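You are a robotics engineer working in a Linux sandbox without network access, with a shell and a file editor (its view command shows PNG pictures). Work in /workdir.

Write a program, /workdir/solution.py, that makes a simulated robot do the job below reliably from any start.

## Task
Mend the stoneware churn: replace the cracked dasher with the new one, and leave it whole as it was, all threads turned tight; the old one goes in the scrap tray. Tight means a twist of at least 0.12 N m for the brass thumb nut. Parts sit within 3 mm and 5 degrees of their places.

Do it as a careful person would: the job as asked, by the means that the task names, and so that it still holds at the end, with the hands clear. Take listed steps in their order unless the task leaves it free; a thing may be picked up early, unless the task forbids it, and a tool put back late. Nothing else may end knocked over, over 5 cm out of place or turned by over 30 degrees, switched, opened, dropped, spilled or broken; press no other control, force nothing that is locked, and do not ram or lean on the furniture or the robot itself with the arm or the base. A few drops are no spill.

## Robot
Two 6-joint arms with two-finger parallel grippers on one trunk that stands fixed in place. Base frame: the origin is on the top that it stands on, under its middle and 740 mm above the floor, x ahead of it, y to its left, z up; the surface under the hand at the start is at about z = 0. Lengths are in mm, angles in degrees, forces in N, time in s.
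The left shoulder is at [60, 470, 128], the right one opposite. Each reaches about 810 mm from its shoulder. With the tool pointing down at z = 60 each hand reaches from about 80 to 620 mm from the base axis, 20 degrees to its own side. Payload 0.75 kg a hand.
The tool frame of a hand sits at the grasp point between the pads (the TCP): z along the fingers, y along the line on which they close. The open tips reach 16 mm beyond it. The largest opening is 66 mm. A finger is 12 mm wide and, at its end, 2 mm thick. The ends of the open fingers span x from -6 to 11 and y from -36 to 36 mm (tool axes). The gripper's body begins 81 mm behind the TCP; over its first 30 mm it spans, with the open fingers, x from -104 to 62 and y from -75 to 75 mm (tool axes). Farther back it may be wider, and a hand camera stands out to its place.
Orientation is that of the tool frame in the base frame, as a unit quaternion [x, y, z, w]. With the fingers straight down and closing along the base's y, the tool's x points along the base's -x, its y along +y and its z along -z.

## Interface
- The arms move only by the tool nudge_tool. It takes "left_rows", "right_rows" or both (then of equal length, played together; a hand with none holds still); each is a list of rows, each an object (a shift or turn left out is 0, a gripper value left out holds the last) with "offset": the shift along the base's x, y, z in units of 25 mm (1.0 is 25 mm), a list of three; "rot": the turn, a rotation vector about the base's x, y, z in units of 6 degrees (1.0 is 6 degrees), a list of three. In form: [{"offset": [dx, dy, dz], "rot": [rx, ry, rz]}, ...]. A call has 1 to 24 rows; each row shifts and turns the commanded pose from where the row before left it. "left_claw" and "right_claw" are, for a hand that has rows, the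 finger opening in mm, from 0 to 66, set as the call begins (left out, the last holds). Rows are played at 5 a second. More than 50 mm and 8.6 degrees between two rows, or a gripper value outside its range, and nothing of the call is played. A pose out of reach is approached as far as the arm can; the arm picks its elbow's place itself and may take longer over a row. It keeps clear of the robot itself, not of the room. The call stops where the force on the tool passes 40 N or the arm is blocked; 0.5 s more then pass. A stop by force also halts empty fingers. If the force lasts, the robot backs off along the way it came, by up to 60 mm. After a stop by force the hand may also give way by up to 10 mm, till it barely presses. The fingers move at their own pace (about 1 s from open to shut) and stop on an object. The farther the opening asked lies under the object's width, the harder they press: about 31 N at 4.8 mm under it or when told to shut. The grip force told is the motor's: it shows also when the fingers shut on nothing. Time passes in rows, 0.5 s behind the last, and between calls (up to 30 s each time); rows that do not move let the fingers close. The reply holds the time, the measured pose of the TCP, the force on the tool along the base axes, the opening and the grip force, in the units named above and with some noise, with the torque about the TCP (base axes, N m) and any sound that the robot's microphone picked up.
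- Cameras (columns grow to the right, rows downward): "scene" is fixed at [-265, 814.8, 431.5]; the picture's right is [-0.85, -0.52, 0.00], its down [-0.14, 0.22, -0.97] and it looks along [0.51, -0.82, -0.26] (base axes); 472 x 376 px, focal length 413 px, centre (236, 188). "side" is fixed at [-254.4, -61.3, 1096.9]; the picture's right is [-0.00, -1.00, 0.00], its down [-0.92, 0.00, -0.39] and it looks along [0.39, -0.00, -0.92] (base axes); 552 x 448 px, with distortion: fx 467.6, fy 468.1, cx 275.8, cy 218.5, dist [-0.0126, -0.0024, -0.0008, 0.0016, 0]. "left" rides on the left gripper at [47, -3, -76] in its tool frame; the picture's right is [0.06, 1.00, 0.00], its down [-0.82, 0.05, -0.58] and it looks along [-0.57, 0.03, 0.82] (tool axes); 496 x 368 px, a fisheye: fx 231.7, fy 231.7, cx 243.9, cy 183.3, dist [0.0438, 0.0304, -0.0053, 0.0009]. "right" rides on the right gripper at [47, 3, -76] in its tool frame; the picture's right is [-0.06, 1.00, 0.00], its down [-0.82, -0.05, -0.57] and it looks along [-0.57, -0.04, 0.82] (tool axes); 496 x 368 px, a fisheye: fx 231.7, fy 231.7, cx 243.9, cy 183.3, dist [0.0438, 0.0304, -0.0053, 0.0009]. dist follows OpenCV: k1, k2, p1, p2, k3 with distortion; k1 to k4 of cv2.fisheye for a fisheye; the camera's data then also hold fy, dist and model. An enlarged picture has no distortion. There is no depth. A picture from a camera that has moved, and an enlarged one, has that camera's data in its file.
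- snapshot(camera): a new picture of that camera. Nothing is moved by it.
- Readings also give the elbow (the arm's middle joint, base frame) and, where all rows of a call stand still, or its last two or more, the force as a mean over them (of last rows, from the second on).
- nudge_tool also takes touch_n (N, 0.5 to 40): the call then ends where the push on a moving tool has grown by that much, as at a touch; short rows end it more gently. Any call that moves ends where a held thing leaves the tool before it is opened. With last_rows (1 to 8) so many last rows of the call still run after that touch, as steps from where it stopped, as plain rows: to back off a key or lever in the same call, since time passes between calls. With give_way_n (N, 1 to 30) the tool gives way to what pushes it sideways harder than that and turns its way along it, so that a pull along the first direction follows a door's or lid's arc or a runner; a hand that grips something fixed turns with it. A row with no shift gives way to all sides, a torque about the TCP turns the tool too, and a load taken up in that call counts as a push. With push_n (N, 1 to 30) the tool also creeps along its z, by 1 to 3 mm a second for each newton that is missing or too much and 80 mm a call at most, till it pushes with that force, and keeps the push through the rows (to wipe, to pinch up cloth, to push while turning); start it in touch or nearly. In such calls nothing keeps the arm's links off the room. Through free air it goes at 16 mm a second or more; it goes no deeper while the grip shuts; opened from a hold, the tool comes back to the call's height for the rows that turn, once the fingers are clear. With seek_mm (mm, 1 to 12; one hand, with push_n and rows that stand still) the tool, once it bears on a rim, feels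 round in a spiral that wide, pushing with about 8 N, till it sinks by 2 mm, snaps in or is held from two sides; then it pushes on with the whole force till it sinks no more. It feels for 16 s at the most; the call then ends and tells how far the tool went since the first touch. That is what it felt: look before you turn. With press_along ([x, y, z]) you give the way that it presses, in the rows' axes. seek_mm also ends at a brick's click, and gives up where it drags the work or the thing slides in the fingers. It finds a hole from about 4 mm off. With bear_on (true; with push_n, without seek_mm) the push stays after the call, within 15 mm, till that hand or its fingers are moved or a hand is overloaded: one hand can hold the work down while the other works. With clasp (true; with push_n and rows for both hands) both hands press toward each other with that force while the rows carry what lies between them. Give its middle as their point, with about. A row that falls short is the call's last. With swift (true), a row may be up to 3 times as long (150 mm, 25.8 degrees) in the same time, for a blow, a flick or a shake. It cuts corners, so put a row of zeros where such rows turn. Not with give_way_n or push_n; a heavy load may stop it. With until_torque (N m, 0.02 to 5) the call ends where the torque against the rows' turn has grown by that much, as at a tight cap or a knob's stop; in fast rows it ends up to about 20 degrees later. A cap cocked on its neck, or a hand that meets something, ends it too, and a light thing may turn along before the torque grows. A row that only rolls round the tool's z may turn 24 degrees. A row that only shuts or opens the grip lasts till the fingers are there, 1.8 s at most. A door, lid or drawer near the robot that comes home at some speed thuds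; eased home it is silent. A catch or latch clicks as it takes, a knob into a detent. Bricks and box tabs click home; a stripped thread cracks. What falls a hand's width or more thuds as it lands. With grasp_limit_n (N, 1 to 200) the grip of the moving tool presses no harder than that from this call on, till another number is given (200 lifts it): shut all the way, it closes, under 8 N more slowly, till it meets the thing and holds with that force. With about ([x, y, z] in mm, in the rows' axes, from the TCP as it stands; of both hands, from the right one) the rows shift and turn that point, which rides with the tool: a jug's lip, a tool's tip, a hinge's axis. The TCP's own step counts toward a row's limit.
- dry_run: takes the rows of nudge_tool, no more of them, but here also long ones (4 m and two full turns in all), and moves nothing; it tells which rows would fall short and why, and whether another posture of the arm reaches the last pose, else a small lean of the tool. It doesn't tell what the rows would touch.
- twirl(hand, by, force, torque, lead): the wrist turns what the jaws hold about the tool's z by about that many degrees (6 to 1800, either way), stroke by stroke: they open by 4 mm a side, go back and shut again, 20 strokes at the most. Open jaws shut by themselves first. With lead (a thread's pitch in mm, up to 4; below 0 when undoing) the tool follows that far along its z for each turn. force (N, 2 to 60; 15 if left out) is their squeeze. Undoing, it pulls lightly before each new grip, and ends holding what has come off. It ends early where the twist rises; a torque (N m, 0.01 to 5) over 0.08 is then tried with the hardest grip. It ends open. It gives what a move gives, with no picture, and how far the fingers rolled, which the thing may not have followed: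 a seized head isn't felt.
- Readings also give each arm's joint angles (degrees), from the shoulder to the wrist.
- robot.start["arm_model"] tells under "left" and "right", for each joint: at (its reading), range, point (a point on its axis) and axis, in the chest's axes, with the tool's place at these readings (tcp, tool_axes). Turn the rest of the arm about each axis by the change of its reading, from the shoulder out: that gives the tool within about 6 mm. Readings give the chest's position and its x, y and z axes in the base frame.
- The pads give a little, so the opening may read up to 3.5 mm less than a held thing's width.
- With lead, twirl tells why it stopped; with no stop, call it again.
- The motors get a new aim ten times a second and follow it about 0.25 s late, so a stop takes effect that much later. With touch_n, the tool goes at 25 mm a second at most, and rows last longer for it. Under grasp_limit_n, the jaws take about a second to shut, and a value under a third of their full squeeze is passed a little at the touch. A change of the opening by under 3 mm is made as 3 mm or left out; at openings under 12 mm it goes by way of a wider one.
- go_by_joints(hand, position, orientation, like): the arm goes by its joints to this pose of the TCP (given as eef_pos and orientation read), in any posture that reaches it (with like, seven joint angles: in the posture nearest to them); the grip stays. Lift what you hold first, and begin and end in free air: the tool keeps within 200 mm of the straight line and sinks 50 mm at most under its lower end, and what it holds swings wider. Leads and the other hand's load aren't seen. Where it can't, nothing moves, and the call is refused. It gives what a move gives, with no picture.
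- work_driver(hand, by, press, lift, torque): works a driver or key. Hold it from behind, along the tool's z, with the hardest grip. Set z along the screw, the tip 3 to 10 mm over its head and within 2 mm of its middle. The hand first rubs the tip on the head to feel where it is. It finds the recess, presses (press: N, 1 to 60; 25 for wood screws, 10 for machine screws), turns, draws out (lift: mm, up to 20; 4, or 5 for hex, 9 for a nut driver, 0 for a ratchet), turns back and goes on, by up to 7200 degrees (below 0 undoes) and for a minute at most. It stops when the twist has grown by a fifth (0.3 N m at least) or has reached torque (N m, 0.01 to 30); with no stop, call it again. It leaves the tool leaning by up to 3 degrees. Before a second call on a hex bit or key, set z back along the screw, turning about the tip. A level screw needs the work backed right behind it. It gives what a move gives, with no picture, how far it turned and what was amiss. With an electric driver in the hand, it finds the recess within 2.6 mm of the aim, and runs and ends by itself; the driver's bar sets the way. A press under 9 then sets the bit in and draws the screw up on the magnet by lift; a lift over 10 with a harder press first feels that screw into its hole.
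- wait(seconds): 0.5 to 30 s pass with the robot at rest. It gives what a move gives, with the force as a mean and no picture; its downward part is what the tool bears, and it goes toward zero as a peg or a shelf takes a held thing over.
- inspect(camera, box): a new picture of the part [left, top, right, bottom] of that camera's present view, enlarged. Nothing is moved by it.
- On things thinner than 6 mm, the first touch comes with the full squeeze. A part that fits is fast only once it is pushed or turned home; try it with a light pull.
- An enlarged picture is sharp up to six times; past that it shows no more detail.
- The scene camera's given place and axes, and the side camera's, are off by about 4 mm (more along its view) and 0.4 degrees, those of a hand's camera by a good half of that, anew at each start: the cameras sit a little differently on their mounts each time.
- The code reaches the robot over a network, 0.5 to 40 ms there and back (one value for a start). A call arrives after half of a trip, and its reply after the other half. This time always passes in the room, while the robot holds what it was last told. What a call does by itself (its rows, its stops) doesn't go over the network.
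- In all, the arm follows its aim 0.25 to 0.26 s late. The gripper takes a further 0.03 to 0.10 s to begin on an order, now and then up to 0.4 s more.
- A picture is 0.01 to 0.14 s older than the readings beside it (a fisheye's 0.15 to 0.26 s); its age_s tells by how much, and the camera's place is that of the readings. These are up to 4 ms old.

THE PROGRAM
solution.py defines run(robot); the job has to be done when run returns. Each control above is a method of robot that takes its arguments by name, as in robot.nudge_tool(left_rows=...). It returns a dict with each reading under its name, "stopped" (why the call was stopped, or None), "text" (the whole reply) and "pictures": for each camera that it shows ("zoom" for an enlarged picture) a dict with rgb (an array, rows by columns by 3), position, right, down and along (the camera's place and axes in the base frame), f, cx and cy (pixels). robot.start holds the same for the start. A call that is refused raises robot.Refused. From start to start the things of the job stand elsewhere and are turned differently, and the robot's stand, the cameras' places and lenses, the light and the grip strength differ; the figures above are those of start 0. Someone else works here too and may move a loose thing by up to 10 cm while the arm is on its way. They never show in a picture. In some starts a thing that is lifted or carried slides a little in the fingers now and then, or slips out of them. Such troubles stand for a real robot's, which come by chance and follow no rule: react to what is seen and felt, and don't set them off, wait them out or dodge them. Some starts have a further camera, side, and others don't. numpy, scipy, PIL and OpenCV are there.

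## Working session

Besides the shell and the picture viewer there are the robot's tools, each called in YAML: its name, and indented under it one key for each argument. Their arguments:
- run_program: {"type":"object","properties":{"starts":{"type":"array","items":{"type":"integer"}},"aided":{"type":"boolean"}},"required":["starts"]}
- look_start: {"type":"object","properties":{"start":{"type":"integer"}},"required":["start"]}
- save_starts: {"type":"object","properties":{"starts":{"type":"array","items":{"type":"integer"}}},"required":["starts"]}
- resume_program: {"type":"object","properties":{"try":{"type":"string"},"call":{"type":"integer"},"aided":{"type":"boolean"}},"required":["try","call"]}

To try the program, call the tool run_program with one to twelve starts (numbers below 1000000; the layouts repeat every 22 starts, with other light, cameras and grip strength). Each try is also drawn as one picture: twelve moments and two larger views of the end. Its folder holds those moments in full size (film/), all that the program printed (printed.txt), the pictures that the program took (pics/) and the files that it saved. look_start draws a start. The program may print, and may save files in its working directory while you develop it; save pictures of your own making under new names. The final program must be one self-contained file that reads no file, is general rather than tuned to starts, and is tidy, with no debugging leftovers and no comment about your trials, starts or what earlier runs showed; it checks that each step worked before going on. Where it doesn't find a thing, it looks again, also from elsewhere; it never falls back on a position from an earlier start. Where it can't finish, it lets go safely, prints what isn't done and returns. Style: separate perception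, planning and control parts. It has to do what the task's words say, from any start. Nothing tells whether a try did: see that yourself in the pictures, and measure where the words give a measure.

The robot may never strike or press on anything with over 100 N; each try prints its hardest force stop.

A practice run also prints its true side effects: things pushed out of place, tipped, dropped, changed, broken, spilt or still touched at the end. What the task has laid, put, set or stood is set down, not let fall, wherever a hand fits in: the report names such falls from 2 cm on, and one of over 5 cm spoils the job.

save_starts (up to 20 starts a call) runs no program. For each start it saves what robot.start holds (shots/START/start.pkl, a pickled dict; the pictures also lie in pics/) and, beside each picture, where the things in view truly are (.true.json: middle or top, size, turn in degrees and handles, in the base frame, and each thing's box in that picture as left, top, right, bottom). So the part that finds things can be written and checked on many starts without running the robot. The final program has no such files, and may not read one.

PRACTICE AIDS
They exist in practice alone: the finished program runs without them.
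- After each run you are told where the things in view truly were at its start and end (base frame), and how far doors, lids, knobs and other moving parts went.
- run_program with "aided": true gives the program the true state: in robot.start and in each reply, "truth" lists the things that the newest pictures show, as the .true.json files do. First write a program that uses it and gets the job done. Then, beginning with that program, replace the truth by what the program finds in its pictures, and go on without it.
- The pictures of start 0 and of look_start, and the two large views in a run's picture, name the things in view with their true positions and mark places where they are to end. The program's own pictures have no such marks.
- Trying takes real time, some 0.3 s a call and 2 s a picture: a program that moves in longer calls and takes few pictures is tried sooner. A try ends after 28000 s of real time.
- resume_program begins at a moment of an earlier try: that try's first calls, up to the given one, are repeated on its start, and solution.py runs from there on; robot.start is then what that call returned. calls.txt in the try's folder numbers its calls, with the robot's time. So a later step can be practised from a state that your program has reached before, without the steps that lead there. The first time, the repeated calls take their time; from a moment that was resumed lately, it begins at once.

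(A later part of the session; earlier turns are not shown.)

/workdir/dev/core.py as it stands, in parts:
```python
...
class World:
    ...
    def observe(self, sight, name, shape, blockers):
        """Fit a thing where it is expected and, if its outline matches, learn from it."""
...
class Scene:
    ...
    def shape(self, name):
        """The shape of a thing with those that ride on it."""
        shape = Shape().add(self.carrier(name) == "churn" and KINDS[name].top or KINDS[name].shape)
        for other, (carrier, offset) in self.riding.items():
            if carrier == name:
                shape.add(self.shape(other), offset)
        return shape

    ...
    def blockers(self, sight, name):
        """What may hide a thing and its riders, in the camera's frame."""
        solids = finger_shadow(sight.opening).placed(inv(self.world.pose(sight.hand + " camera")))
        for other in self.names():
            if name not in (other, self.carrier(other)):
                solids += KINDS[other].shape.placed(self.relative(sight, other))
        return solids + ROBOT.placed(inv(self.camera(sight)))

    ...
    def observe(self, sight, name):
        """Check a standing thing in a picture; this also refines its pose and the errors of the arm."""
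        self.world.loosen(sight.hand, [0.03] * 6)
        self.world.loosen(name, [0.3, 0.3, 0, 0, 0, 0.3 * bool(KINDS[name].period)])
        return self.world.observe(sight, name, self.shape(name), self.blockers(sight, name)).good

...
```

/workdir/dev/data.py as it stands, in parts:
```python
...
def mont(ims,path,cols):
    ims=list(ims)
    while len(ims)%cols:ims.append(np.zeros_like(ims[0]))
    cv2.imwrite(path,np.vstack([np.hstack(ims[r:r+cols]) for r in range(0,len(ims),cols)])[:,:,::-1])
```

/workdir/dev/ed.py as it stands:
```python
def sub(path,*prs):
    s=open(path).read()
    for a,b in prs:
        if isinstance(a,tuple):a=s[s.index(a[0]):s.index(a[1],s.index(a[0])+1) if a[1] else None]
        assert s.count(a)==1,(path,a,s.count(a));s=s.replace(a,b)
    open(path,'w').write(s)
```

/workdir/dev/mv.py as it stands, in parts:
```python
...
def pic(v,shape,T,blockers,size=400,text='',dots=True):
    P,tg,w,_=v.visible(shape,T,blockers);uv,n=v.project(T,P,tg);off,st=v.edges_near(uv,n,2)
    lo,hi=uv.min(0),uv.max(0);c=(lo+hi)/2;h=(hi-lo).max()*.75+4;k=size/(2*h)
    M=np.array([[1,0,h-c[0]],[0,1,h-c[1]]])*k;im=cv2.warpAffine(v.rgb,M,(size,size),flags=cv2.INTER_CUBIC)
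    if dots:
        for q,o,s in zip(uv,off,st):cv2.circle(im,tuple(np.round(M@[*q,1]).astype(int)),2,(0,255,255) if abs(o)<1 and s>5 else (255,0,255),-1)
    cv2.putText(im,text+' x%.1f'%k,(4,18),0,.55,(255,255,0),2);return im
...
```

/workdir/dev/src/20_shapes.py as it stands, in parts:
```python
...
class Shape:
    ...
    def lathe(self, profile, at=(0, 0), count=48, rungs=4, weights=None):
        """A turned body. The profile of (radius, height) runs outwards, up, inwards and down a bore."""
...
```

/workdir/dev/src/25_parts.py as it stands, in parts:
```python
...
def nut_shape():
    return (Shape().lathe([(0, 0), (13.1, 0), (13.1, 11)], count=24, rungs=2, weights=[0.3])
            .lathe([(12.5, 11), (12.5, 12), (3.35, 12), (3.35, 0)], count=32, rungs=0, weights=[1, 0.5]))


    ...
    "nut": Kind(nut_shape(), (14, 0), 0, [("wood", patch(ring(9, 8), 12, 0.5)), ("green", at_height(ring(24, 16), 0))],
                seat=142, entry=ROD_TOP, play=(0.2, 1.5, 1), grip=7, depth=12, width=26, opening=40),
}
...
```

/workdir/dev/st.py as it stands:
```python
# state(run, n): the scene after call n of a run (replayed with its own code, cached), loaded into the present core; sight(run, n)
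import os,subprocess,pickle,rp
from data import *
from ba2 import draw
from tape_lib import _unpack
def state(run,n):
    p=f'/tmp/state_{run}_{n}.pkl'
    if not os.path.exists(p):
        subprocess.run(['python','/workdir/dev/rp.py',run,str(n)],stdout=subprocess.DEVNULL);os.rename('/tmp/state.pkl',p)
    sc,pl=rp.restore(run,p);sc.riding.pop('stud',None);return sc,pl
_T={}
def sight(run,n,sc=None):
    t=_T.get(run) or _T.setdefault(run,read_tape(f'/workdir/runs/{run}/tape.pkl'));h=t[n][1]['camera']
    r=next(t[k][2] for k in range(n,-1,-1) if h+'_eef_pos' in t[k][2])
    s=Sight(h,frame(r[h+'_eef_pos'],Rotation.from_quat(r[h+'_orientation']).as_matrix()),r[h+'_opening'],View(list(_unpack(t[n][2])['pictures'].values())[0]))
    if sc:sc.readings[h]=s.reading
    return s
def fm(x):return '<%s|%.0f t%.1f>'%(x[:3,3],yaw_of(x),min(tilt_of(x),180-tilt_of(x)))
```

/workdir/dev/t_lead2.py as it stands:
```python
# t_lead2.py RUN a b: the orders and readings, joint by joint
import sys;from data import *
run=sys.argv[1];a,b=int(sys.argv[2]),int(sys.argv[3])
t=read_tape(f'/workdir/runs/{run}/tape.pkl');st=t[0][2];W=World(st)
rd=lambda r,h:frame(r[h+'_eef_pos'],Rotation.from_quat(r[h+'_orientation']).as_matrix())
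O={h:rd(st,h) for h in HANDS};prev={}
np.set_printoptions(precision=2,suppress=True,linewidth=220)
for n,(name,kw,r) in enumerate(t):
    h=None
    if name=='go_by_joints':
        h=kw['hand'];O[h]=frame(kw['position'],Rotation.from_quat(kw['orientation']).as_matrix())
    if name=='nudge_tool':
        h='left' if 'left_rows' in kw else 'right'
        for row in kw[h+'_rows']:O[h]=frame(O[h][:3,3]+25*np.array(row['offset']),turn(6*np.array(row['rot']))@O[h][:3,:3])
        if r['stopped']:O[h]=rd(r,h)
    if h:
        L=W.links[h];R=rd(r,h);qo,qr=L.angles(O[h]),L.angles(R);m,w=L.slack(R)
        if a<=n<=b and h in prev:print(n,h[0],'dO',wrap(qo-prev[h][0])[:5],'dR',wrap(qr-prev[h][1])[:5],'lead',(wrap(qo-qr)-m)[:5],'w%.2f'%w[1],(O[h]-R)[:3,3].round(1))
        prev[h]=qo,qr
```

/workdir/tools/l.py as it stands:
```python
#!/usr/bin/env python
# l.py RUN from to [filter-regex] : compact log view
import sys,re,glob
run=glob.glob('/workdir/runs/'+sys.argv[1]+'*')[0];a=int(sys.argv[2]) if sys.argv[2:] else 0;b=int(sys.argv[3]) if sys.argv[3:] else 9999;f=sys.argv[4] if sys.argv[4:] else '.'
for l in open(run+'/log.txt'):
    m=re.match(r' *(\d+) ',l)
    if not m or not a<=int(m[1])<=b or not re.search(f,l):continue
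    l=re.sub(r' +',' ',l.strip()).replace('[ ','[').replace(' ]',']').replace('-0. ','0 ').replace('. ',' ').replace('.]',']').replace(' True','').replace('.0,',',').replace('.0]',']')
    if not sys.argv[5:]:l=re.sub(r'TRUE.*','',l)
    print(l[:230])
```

```bash
cd /workdir/dev; export OMP_NUM_THREADS=1 OPENBLAS_NUM_THREADS=1; cat > /tmp/e.py <<'E'
import sys;sys.path.insert(0,'/workdir/dev')
from ed import sub
sub('src/25_parts.py',
('''weights=[0.3])
            .lathe([(12.5, 11), (12.5, 12), (3.35, 12), (3.35, 0)], count=32,''','''weights=[0.2])
            .lathe([(12.58, 0), (12.58, 12), (3.36, 12), (3.36, 0)], count=40,'''),
('play=(0.2, 1.5, 1)','play=(1, 1.5, 1)'))
E
python /tmp/e.py; python build.py dbg.py tape.py
for r in 020_start4 021_start5 021_start15 022_start31 022_start37; do echo $r $(grep 'observe churn' ../runs/$r/log.txt | sed 's/ *\([0-9]*\).* m \([0-9.]*\) .*/\2/' | sort | head -8); done
cat > /tmp/a.py <<'E'
import sys;sys.path.insert(0,'/workdir/dev')
from st import *
from mv import pic
ims=[]
for n in (364,439):
    sc,pl=state('022_start37',n-1);s=sight('022_start37',n,sc);sh=sc.shape('churn');bl=sc.blockers(s,'churn')
    f=sc.world.observe(s,'churn',sh,bl);print(f.match,f.seen)
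    ims.append(pic(s.view,sh,f.pose,bl,800,str(n)))
mont(ims,'/workdir/view/a.png',2)
E
python /tmp/a.py 2>&1 | tail -3
```

```text
020_start4 0.00 0.63 0.67 0.72 0.74 0.76 0.77 0.78
021_start5 0.71 0.71 0.73 0.74 0.75 0.76 0.76 0.77
021_start15 0.73 0.77 0.80 0.82 0.82 0.83 0.84 0.85
022_start31 0.68 0.72 0.74 0.75 0.75 0.75 0.76 0.77
022_start37 0.64 0.64 0.65 0.70 0.70 0.70 0.71 0.71
0.6408331848960064 0.8082183097405508
0.6604311860695687 0.7747184234300187
```

View /workdir/view/a.png

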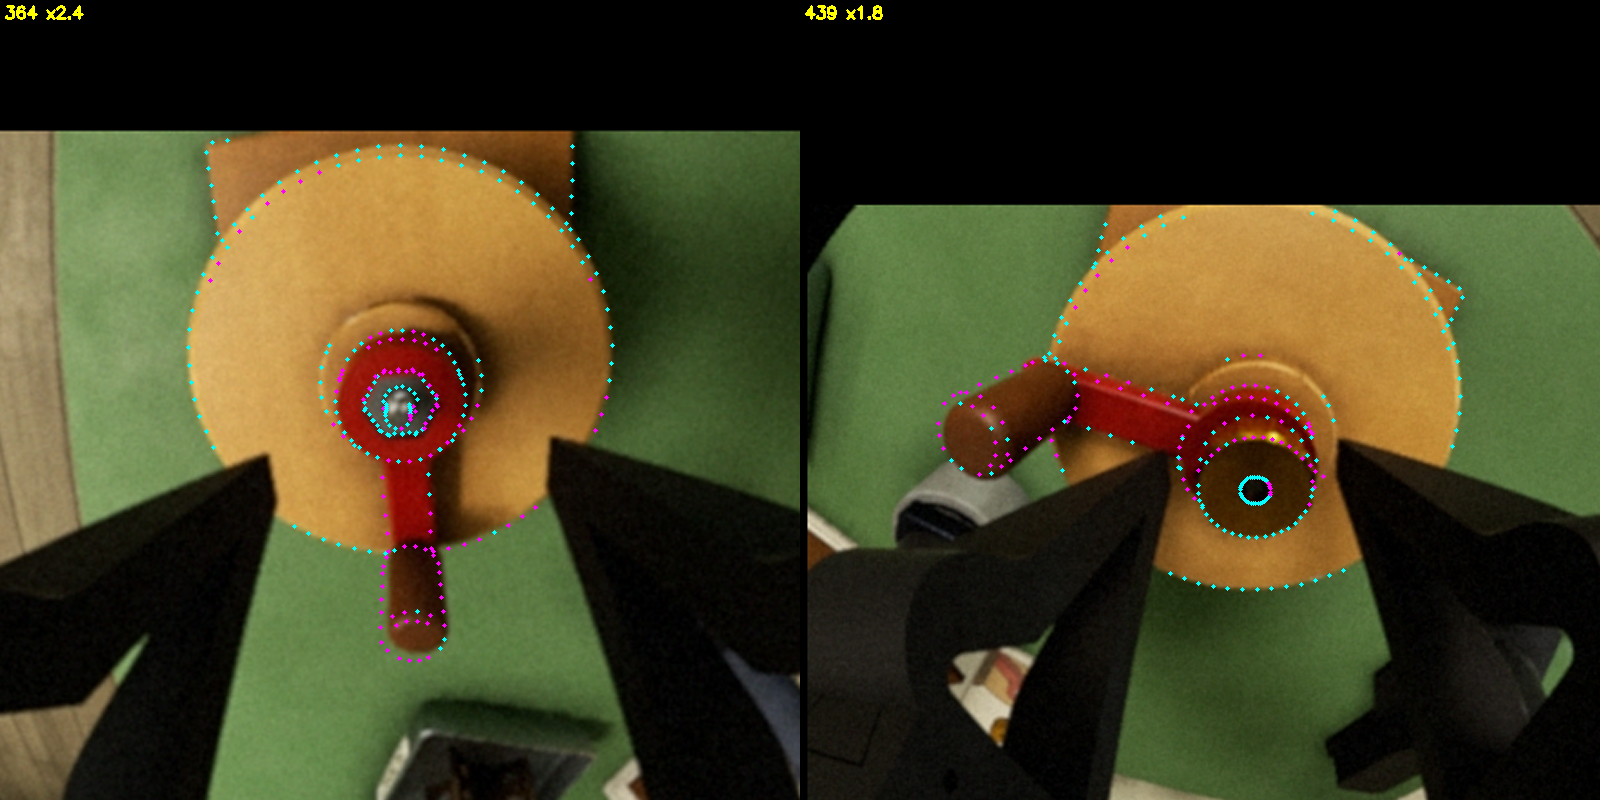

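```bash
cd /workdir/dev; python ../tools/l.py 022_start37 218 283 '' 1 | cut -c1-175
```

```text
218  r pause <[115.4 81.4 134.5]|-96 t8.5> F [0 -2 -7] Tz -0.01 op 21.1
219 # measure new dasher m 0.85 s 0.82 <[115.4 78.5 49.1]|81 t1.1> d [-1.9 0.4 -0.1 -0.1 0.5 -0.1] off <[15.5 0.7 84]|-177 t9.6> TRUE(218) [114, 77] z[49, 162] yaw 82.0 tilt 1
219 > fit_on right new dasher
219 > regard right churn <[198.1 -107.5 262.5]|-74 t9.6>
220  r travel <[374.4 -110.9 262.9]|-74 t9.4> F [14 14 8] Tz 0.02 op 21.1
221 # observe churn m 0.90 s 0.79 <[198.7 -108.8 0.2]|103 t0.1> d [0 -0.3 0 0 0 0.1] TRUE(220) [196, -111] z[0, 153] yaw 103.0 tilt 0
221 < regard sight
222  r travel <[197.6 -108.1 252.1]|-74 t9.5> F [5 11 5] Tz 0.09 op 21.1
223 # measure new dasher m 0.88 s 0.82 <[197.8 -109.8 166.8]|103 t0.2> d [-0.2 0 0.1 0 0 0.1] off <[15.7 0.7 83.9]|-177 t9.7> TRUE(222) [197, -112] z[165, 277] yaw 104.0 tilt 
224  r s5.0 <[198.7 -107.2 246.8]|-74 t9.4> [6 10 5] gap 4.4 [-0.9 0.2] lag 0.0 push -0
225  r s3.9 <[197.5 -106 243.4]|-74 t9.5> [5 10 4] gap 0.9 [0.1 -1.3] lag 0.4 push -2
226  r s0.0 <[197.6 -108.7 242.9]|-74 t8.9> [3 7 0] gap 127.5 [0.1 2.4] lag 0.0 push -5
227  r s0.0 <[198.3 -108.3 242.9]|-74 t9.0> [5 11 4] gap 127.5 [-0.7 1.8] lag 0.0 push -1
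228  r s0.0 <[198.3 -107.2 243.2]|-74 t9.3> [5 10 4] gap 127.7 [-0.8 0.2] lag 0.2 push -1
229  r s0.0 <[196.9 -106.5 243.3]|-74 t9.8> [3 7 3] gap 127.9 [1.3 -1.1] lag 0.4 push -2
230  r s0.0 <[199.2 -108.6 241.7]|-74 t9.1> [5 9 2] gap 126.3 [-1.7 2] lag 0.0 push -4
231  r s3.0 <[198.1 -107.2 240.5]|-74 t9.5> [4 10 5] gap 19.1 [-0.1 0.1] lag 1.8 push -1
232  r s3.0 <[197.9 -107.4 237.3]|-74 t9.5> [4 9 5] gap 15.9 [0.1 0.4] lag 0.0 push -0
233  r s3.0 <[197.7 -107.6 233.6]|-74 t9.6> [5 11 5] gap 12.2 [0.4 0.4] lag 0.0 push -0
234  r s3.0 <[197.6 -106.5 230.7]|-74 t9.9> [4 10 3] gap 9.3 [0.5 -1.2] lag 0.0 push -2
235  r s3.0 <[198.1 -107.9 228.2]|-74 t9.5> [6 11 7] gap 6.8 [-0.3 0.6] lag 0.5 push 1
236  r s3.0 <[197.8 -108.1 228.3]|-74 t9.9> [4 8 8] gap 6.8 [-0.2 0.2] lag 3.5 push 2
237  r s3.0 <[197.5 -107.9 228.2]|-74 t10.3> [4 8 11] gap 6.7 [-0.1 -0.5] lag 6.5 push 5
238  r wiggle <[197.5 -107.7 228]|-74 t10.8> F [3 7 8] Tz 0.06 op 20.9
239  r s3.0 <[197.5 -108.4 227.9]|-74 t10.7> [0 -2 7] gap 6.4 [0.1 -0.6] lag 9.1 push 1
240  r s3.0 <[197.7 -108.6 227.9]|-74 t10.6> [1 0 12] gap 6.4 [-0.2 -0.3] lag 12.1 push 6
241  r wiggle <[199 -108.8 225.8]|-74 t10.3> F [1 1 13] Tz -0.02 op 19.7
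242  r s3.0 <[198.4 -107.9 225.8]|-74 t10.4> [2 0 16] gap 4.3 [-0.8 -0.7] lag 3.0 push 9
243  r wiggle <[198 -105.2 224]|-74 t11.0> F [1 3 15] Tz 0.05 op 19.7
244  r wiggle <[198.3 -104.9 221.5]|-74 t10.9> F [2 0 8] Tz -0.05 op 19.7
245  r s16.0 <[197.4 -104.3 220.9]|-74 t12.2> [3 6 30] gap 99.4 [-0.2 -7] lag 15.4 push 23
246  r wiggle <[197.7 -104.7 219.9]|-74 t12.3> F [1 4 29] Tz -0.03 op 19.7
247  r wiggle <[198.6 -105.2 219.8]|-74 t12.4> F [2 3 29] Tz -0.01 op 19.9
248  r wiggle <[198.4 -104.8 219.8]|-74 t12.4> F [1 0 24] Tz -0.07 op 19.9
249  r wiggle <[198.4 -104.7 219.8]|-74 t12.7> F [2 3 24] Tz -0.02 op 19.9
249 ! fit_on Trouble("the new dasher didn't go down to its seat")
249 ! bring Trouble("the new dasher didn't go down to its seat")
249 > recover new dasher
249 > withdraw right
250  r s12.0 <[198.9 -103.6 220.1]|-74 t11.0> [-5 -8 -3] gap 38.1 [-0.5 -1.1] lag 11.7 push -6
251  r s12.0 <[198.9 -104.7 227.9]|-74 t10.9> [0 0 -8] gap 30.3 [-0.5 -0.1] lag 15.9 push -1
252  r s12.0 <[198 -106.6 238.9]|-74 t11.7> [0 1 -7] gap 19.3 [0.4 1.8] lag 0.0 push -2
253  r s11.6 <[197.9 -105.5 250]|-74 t12.3> [0 0 -8] gap 8.3 [0.5 0.8] lag 0.0 push -1
254  r s5.0 <[198.6 -104.8 257.3]|-74 t12.7> [0 0 -8] gap 1.0 [-0.2 0.1] lag 0.0 push -1
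254 > locate new dasher
255 # measure new dasher m 0.94 s 0.69 <[199.8 -106.5 179.9]|83 t0.4> d [-4.4 1.6 8.1 0.9 3.1 -20.1] off <[18.6 2.4 75.2]|-157 t12.6> TRUE(254) [199, -109] z[179, 290] yaw 83.
255 > bring new dasher churn
255 > fit_on right new dasher
255 > regard right churn <[197.4 -107.2 254.6]|-54 t12.6>
256  r travel <[91.8 -247.5 251.5]|-54 t12.3> F [3 8 4] Tz -0.07 op 19.7
257 # observe churn m 0.82 s 0.89 <[198.6 -108.6 0.2]|103 t0.1> d [0.2 0 0 0 0 0.1] TRUE(256) [196, -111] z[0, 153] yaw 103.0 tilt 0
257 < regard sight
258  r travel <[196.8 -107.9 240.2]|-54 t12.2> F [-5 -10 -7] Tz -0.07 op 19.7
259 # measure new dasher m 0.97 s 0.69 <[198 -110.1 162.5]|103 t0.5> d [0.1 -0.7 -0.2 -0.6 -0.1 0.2] off <[18.8 1.8 75.3]|-157 t12.6> TRUE(258) [197, -112] z[161, 274] yaw 103
260  r s4.9 <[196.8 -106.8 235.3]|-54 t12.2> [0 2 6] gap 0.5 [0.4 0.3] lag 0.0 push 0
261  r s3.0 <[197.1 -106.1 230]|-54 t12.3> [1 3 6] gap 16.2 [0.2 -0.5] lag 0.0 push -0
262  r s3.0 <[198 -106.8 227.3]|-54 t12.0> [0 2 5] gap 13.5 [-1.1 0.4] lag 0.3 push -1
263  r s3.0 <[197.2 -106.9 224.6]|-54 t12.2> [0 1 5] gap 10.8 [0.1 0.5] lag 0.0 push -1
264  r s3.0 <[197.9 -106.1 221.8]|-54 t12.3> [0 1 5] gap 8.0 [-0.8 -0.5] lag 0.0 push -0
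265  r s3.0 <[197.5 -106.2 220.4]|-54 t12.5> [4 5 16] gap 6.6 [-0.1 -0.6] lag 1.6 push 10
266  r wiggle <[198 -106.7 220.5]|-54 t12.9> F [3 4 16] Tz 0.09 op 19.7
267  r wiggle <[197.2 -106.9 217.5]|-54 t12.4> F [-1 1 6] Tz -0.05 op 19.7
268  r s3.0 <[197.3 -107 213.6]|-54 t12.4> [1 3 5] gap -0.2 [0.4 0.6] lag 0.0 push -1
269  r s16.0 <[197.4 -107.1 198.6]|-54 t12.4> [0 0 3] gap 84.8 [0.3 0.6] lag 0.0 push -2
270  r s16.0 <[197.3 -106.7 181.8]|-54 t12.5> [0 -1 6] gap 68.0 [0.8 0.3] lag 0.0 push 0
271  r s16.0 <[197.4 -106.5 165.4]|-54 t12.4> [-1 -2 7] gap 51.6 [0.5 0.1] lag 0.0 push 0
272  r s16.0 <[197.4 -106.5 149.6]|-54 t12.4> [-1 -2 6] gap 35.8 [0.6 0.1] lag 0.0 push -1
273  r s16.0 <[197.1 -106.6 133.1]|-54 t12.3> [-1 -2 5] gap 19.3 [0.7 0.3] lag 0.0 push -2
274  r s11.6 <[197.3 -106.4 122.2]|-54 t12.4> [-1 -1 6] gap 8.5 [0.5 -0] lag 0.0 push -1
275  r s5.1 <[197.4 -106.3 115.8]|-54 t12.4> [-2 -3 6] gap 2.0 [0.4 -0.2] lag 0.0 push -1
276  r s2.0 <[197.4 -106.3 113.5]|-54 t12.4> [-2 -2 7] gap -0.3 [0.4 -0.2] lag 0.0 push 0
277  r s3.0 <[197.8 -106.4 111]|-54 t12.3> [0 -1 6] gap 7.2 [-0.4 -0] lag 0.4 push -1
278  r s3.0 <[197.7 -106.3 108.2]|-54 t12.3> [0 0 14] gap 4.5 [-0.2 -0.2] lag 0.0 push 6
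279  r s3.0 <[197.6 -106.2 108.2]|-54 t12.4> [0 -1 18] gap 4.4 [0 -0.4] lag 3.0 push 10
279 > let_go right new dasher
280  r relax <[197.5 -106.2 108.2]|-54 t12.4> F [-1 -1 -1] Tz -0.04 op 19.7
281  r let_go <[203.9 -120 163]|-54 t11.8> F [0 -1 -7] Tz -0.04 op 41.8
282 # observe churn m 0.72 s 0.66 <[198.8 -108.9 0.2]|103 t0.2> d [-0.3 -0.1 0 0 0 -0.3] TRUE(281) [196, -111] z[0, 153] yaw 103.0 tilt 0
283 # measure new dasher m 0.80 s 0.80 <[198.7 -108.6 30.4]|103 t0.2> d [0.3 -0.1 0.2 0 0.1 0.4] off <[0.3 -0.1 30.2]|0 t0.1> TRUE(281) [197, -111] z[30, 141] yaw 104.0 tilt 0
283 < attempt
283 > attempt step lid
283 > bring lid churn
283 > take_hold right lid <[259.7 -329.9 36.6]|-165 t0.0>
```

```bash
cd /workdir/dev; export OMP_NUM_THREADS=1 OPENBLAS_NUM_THREADS=1; python t_lead2.py 022_start37 224 237 | cut -c1-150; cat tape.py | tail -22; for r in 020_start4 021_start5 022_start31 022_start37; do echo $r $(grep -n 'wiggle\|> fit_on' ../runs/$r/log.txt | awk '{print $2, $4, $5, $6}' | sed 's/ <.*//;s/fit_on \(left\|right\)/|/' | tr '\n' ' '); done
```

```text
224 r dO [ 0.02 -0.07  1.18 -0.1  -1.26] dR [ 0.11  0.05  0.93 -0.4  -1.17] lead [ 0.01 -1.14  0.44  0.1  -0.46] w1.06 [-1.6 -2.7 12.1]
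225 r dO [-0.   -0.03  0.78  0.3  -0.71] dR [ 0.28 -0.06  0.75 -0.07 -0.95] lead [-0.28 -1.11  0.46  0.47 -0.23] w1.06 [-1.3 -3.5 11.8]
226 r dO [-0.01 -0.   -0.03 -0.81  0.78] dR [-0.07 -0.05  0.07 -0.22  0.61] lead [-0.22 -1.06  0.36 -0.12 -0.06] w1.06 [ 0.1 -4.3 11.7]
227 r dO [-0.01  0.01  0.03  0.52 -0.69] dR [-0.06  0.05 -0.05 -0.02 -0.1 ] lead [-0.17 -1.1   0.44  0.42 -0.65] w1.06 [-1.2 -1.9 12. ]
228 r dO [-0.    0.01  0.02  0.29 -0.3 ] dR [ 0.05 -0.05  0.05  0.04 -0.36] lead [-0.22 -1.05  0.42  0.67 -0.59] w1.06 [-1.7 -1.7 11.9]
229 r dO [-0.    0.01 -0.    0.19  0.03] dR [-0.13 -0.07  0.11  0.72 -0.15] lead [-0.09 -0.97  0.31  0.15 -0.42] w1.06 [-0.9 -2.2 11.7]
230 r dO [ 0.01 -0.01 -0.02 -0.72  0.79] dR [-0.06  0.05  0.16 -0.75  0.17] lead [-0.02 -1.03  0.13  0.17  0.2 ] w1.06 [-2.1 -3.5 12.8]
231 r dO [-0.   -0.02  0.84  0.53 -1.34] dR [ 0.02  0.02  0.26  0.42 -0.48] lead [-0.04 -1.06  0.71  0.28 -0.66] w1.06 [-1.8 -2.4 10.2]
232 r dO [-0.   -0.01  0.59  0.05 -0.57] dR [ 0.01 -0.09  0.72 -0.   -0.64] lead [-0.06 -0.99  0.58  0.33 -0.59] w1.06 [-1.7 -2.  10.4]
233 r dO [-0.02  0.01  0.57  0.06 -0.62] dR [-0.05 -0.07  0.8   0.13 -0.74] lead [-0.03 -0.91  0.35  0.26 -0.47] w1.06 [-1.4 -1.5 11.1]
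234 r dO [-0.01  0.02  0.56  0.   -0.66] dR [-0.02  0.02  0.56  0.22 -0.82] lead [-0.02 -0.91  0.35  0.05 -0.31] w1.06 [-1.  -2.2 11. ]
235 r dO [ 0.01 -0.01  0.55 -0.47 -0.39] dR [ 0.01 -0.09  0.54 -0.32 -0.29] lead [-0.02 -0.83  0.35 -0.1  -0.41] w1.06 [-0.3 -1.9 10.4]
236 r dO [ 0.01 -0.    0.6   0.42 -0.69] dR [ 0.03 -0.37  0.49  0.01 -0.6 ] lead [-0.04 -0.47  0.47  0.31 -0.51] w1.05 [-1.2 -0.8  7.5]
237 r dO [-0.01  0.03  0.55  0.09 -0.57] dR [ 0.03 -0.22  0.32  0.05 -0.46] lead [-0.08 -0.23  0.7   0.34 -0.63] w1.05 [-1.  -0.8  4.6]
    def save(s,name,kw,r):
        if s.f: pickle.dump((name,kw,_pack(r)),s.f);s.f.flush()
    def __getattr__(s,name):
        def call(**kw):
            s.n+=1
            if s.n<len(s.old):
                assert s.old[s.n][0]==name,(s.n,name,s.old[s.n][0])
                r=_unpack(s.old[s.n][2])
            elif s.robot is None: raise TapeEnd()
            else:
                try:r=getattr(s.robot,name)(**kw)
                except s.Refused as e:
                    s.save(name,kw,{'refused':str(e)});log('REFUSED',name,str(e)[:200]);raise
            s.save(name,kw,r)
            if 'refused' in r:raise s.Refused(r['refused'])
            return r
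        return call
_run=run
def run(robot):
    global TAPE
    TAPE=Tape(robot)
    _run(TAPE)
020_start4 192 | new 196 | new 200 | new 204 | new 208 | new 212 | new 252 | lid 260 | lid 274 r wiggle 299 | crank 361 | nut 365 | nut 369 | nut 373 | nut 377 | nut 381 | nut
021_start5 229 | new 246 r wiggle 247 r wiggle 250 r wiggle 252 r wiggle 284 | lid 303 l wiggle 328 | crank 382 | nut
022_start31 189 | new 238 | lid 252 l wiggle 254 l wiggle 255 l wiggle 281 | crank 300 l wiggle 324 | nut 342 l wiggle
022_start37 219 | new 238 r wiggle 241 r wiggle 243 r wiggle 244 r wiggle 246 r wiggle 247 r wiggle 248 r wiggle 249 r wiggle 255 | new 266 r wiggle 267 r wiggle 299 | lid 341 | crank 359 r wiggle 391 | nut
```

```bash
cd /workdir/dev; python ../tools/l.py 022_start31 242 263 '' 1 | cut -c1-135;python ../tools/l.py 022_start31 286 307 '' 1 | cut -c1-135; python ../tools/l.py 022_start31 328 346 '' 1 | cut -c1-135
```

```text
242  l travel <[208.6 6.8 197.8]|109 t1.2> F [-5 14 -8] Tz -0.01 op 45.4
243 # measure lid m 0.90 s 0.68 <[207.5 9.8 161]|-101 t0.8> d [-0.1 0 0.1 -0.1 -0.1 -0] off <[2.4 -0.2 36.8]|-150 t0.8> TRUE(242) [212,
244  l s3.7 <[212 6.9 187.4]|109 t1.4> [1 -2 3] gap -6.2 [-1.7 -1.2] lag 0.0 push -3
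245  l s0.0 <[211.9 3.5 187.3]|109 t0.4> [2 -3 3] gap 50.6 [-1.5 2.9] lag 0.0 push -2
246  l s0.0 <[209.1 7.5 184.7]|109 t1.7> [0 -3 2] gap 48.0 [1.7 -1.9] lag 0.0 push -4
247  l s0.0 <[210.9 6.2 183.5]|109 t1.3> [-1 4 -1] gap 46.9 [-0.4 -0.4] lag 0.0 push -6
248  l s3.0 <[211.2 5.7 178.6]|109 t1.2> [1 -1 2] gap 6.0 [-0.8 0.1] lag 0.0 push -3
249  l s3.0 <[210.9 5.7 174.5]|109 t1.4> [2 -4 3] gap 1.9 [-0.3 0] lag 0.0 push -2
250  l s2.0 <[209.3 5.8 167.3]|109 t1.4> [6 -16 2] gap -5.3 [1.4 -0] lag 0.0 push -4
251  l s14.8 <[209.2 6.5 166.2]|109 t0.7> [2 -11 10] gap 23.5 [0.8 0.3] lag 13.6 push 5
252  l wiggle <[208.9 5.9 166.1]|108 t1.2> F [3 -10 8] Tz 0.02 op 45.4
253  l s14.0 <[209.1 5.6 163.8]|109 t1.9> [-1 -3 18] gap 21.1 [0.6 1.9] lag 25.2 push 12
254  l wiggle <[209.5 5.8 163.3]|108 t2.3> F [-3 1 14] Tz -0.04 op 45.4
255  l wiggle <[211.7 6.2 148.1]|109 t1.3> F [-1 4 -1] Tz -0.01 op 45.4
256  l s4.9 <[210 6.1 142.6]|109 t0.8> [2 -4 3] gap -0.1 [0 0.5] lag 0.0 push -3
257  l s3.0 <[209.9 6.2 139.6]|109 t0.8> [0 -2 3] gap 6.9 [0.1 0.5] lag 0.0 push -2
258  l s3.0 <[210 6.2 136.9]|109 t0.7> [2 -4 5] gap 4.2 [0.1 0.6] lag 0.0 push -0
259  l s3.0 <[210.4 5.9 135.4]|109 t0.8> [0 -6 8] gap 2.7 [-0.4 0.8] lag 1.5 push 2
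260  l s2.2 <[210.6 6 134.9]|109 t0.9> [3 -10 14] gap 2.1 [-0.6 0.9] lag 3.1 push 8
260 > let_go left lid
261  l relax <[210.5 6 135]|109 t1.0> F [2 -7 2] Tz 0.02 op 45.4
262  l let_go <[209.8 8 193.6]|109 t0.9> F [1 0 -6] Tz -0.07 op 64.5
263 # observe churn m 0.79 s 0.83 <[209 8.3 -0.1]|-102 t0.1> d [0.9 -0.6 0 0 0 -0.2] TRUE(262) [215, 8] z[0, 153] yaw -101.0 tilt 0
286 # measure crank m 0.84 s 0.85 <[210.5 7.2 162.9]|-104 t0.4> d [0 -0.1 0 -0.3 -0.1 -0] off <[0.9 0 17.5]|179 t0.3> TRUE(285) [208, -
287  l s5.0 <[209.8 6.1 175.7]|75 t0.3> [6 -17 3] gap 13.3 [0 1.2] lag 0.0 push -3
288  l s5.0 <[210.4 6.3 172.3]|75 t0.1> [5 -15 4] gap 9.9 [-0.7 1] lag 1.6 push -2
289  l s5.0 <[209 7 167.5]|75 t0.4> [5 -15 3] gap 5.1 [0.9 0.3] lag 0.0 push -3
290  l s4.6 <[210.4 6.6 160.2]|75 t0.0> [4 -10 0] gap -2.1 [-0.6 0.7] lag 0.0 push -6
291  l s0.0 <[208.8 7.4 160.6]|75 t0.4> [2 -4 -3] gap 14.2 [1.1 -0.1] lag 0.3 push -8
292  l s0.0 <[210 5.9 160.9]|75 t0.4> [2 -5 -2] gap 14.6 [-0.3 1.6] lag 0.7 push -7
293  l s0.0 <[209.7 7 161.1]|75 t0.3> [2 -6 -2] gap 14.7 [0 0.3] lag 0.8 push -7
294  l s3.0 <[209.7 6.5 159.9]|75 t0.2> [5 -13 3] gap 11.6 [0 0.8] lag 2.7 push -3
295  l s3.0 <[209.7 7.1 158]|75 t0.4> [5 -14 4] gap 9.7 [-0.1 0.3] lag 3.8 push -1
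296  l s3.0 <[209.7 7.1 158]|75 t0.6> [5 -13 6] gap 9.7 [-0.1 0.4] lag 6.8 push 0
297  l s3.0 <[209.7 7.2 158.1]|75 t1.2> [4 -12 8] gap 9.7 [-0.1 0.4] lag 9.8 push 3
298  l s3.0 <[209.6 7.4 157.8]|75 t1.3> [5 -12 10] gap 9.4 [-0.1 0.3] lag 12.5 push 4
299  l s3.0 <[209.5 7.5 157.4]|75 t1.4> [5 -14 14] gap 9.1 [0 0.2] lag 15.2 push 8
300  l wiggle <[209.8 8.5 153.4]|74 t0.8> F [-3 10 -3] Tz -0.05 op 33.6
301  l s3.0 <[209.8 7.6 149.7]|75 t0.9> [2 -2 4] gap 1.3 [-0.3 -0] lag 0.0 push -2
302  l s3.0 <[210.1 7.2 146]|75 t1.0> [2 -4 8] gap 3.6 [-0.6 0.4] lag 0.0 push 2
303  l s3.0 <[210.2 7.1 145.9]|75 t1.1> [2 -6 14] gap 3.5 [-0.7 0.6] lag 2.9 push 7
303 > let_go left crank
304  l relax <[210.1 7 145.9]|75 t1.2> F [3 -8 4] Tz -0.01 op 33.6
305  l let_go <[209.5 8.6 206.6]|75 t1.0> F [-4 14 -5] Tz 0.02 op 49.6
306 # observe churn m 0.68 s 0.80 <[209.7 8.7 -0.1]|-102 t0.2> d [-0.2 0.4 0 0 0 0.1] TRUE(305) [215, 8] z[0, 153] yaw -101.0 tilt 0
307 # measure crank m 0.91 s 1.00 <[210.2 8.4 130]|-104 t6.5> d [0.1 -0.1 1.1 -1.3 6.2 0.3] off <[-0.1 0.8 130.1]|-2 t6.4> TRUE(305) [2
307 < attempt
307 > attempt tighten_nut nut
307 > tighten_nut
307 > bring nut churn
307 > take_hold left nut <[99.8 186.8 19]|38 t0.0>
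328 # measure nut m 0.90 s 0.72 <[210.6 9.3 163.6]|93 t0.4> d [0 -0.1 -0.1 -0.2 0.1 0] off <[1.8 -0.1 19.3]|-0 t0.6> TRUE(327) [215, 9]
329  l s5.0 <[210.2 7.3 175.3]|93 t0.9> [4 -17 2] gap -0.9 [-1 -0.8] lag 0.0 push -3
330  l s0.0 <[208.1 6.1 175.2]|93 t0.1> [1 -5 -3] gap 14.1 [1.3 0.6] lag 0.0 push -9
331  l s0.0 <[210.4 5.7 175.5]|93 t0.7> [4 -11 1] gap 14.4 [-1.2 1] lag 0.3 push -4
332  l s0.0 <[209.4 6.1 175.7]|93 t0.4> [3 -11 0] gap 14.6 [-0.1 0.6] lag 0.5 push -6
333  l s0.0 <[209 6.9 175.8]|93 t0.4> [2 -7 -2] gap 14.7 [0.3 -0.3] lag 0.6 push -8
334  l s0.0 <[209.4 6.2 176]|93 t0.4> [1 -4 -3] gap 14.9 [-0.1 0.5] lag 0.8 push -9
335  l s3.0 <[209.5 6.4 172]|93 t0.5> [5 -15 4] gap 2.8 [-0.2 0.3] lag 0.0 push -2
336  l s2.3 <[209.5 6.6 172]|93 t0.9> [5 -14 7] gap 2.8 [-0.3 0.3] lag 2.3 push 2
337  l s2.3 <[209.3 7.2 172.1]|93 t0.9> [5 -15 8] gap 2.9 [-0.1 -0.3] lag 4.7 push 3
338  l s2.4 <[209.3 7.4 172]|93 t1.0> [-1 1 6] gap 2.8 [-0.1 -0.5] lag 7.0 push 1
339  l s2.3 <[209.3 7.4 172]|93 t0.7> [-4 10 1] gap 2.8 [0 -0.6] lag 9.3 push -4
340  l s2.3 <[209.6 6.7 172]|93 t0.7> [-5 16 6] gap 2.8 [-0.3 0.1] lag 11.6 push 0
341  l s2.3 <[209.6 6.1 171.6]|93 t0.9> [0 -1 16] gap 2.4 [-0.4 0.8] lag 13.5 push 11
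342  l wiggle <[211 6.1 166.5]|93 t0.8> F [2 -5 16] Tz 0.04 op 25.4
342 > let_go left nut
343  l relax <[210.9 6.1 166.6]|93 t0.8> F [2 -6 0] Tz 0.04 op 25.4
344  l let_go <[210.1 8.4 226.5]|93 t0.8> F [-5 15 -7] Tz 0.00 op 40.3
345 # observe churn m 0.81 s 0.86 <[209.6 8.9 -0.1]|-102 t0.2> d [-0.1 0 0 0 0 -0.1] TRUE(344) [215, 8] z[0, 153] yaw -101.0 tilt 0
346 # measure nut m 0.70 s 1.00 <[209.9 8.7 148.8]|93 t2.6> d [0.1 -0.7 0.9 2.8 0 -0] off <[-0.3 0.7 148.9]|-165 t2.8> TRUE(344) [215, 
346 > take_hold left nut <[210.3 9 167.8]|-102 t0.0>
346 > regard left churn <[210.3 9 222.8]|-102 t0.0> 40
```

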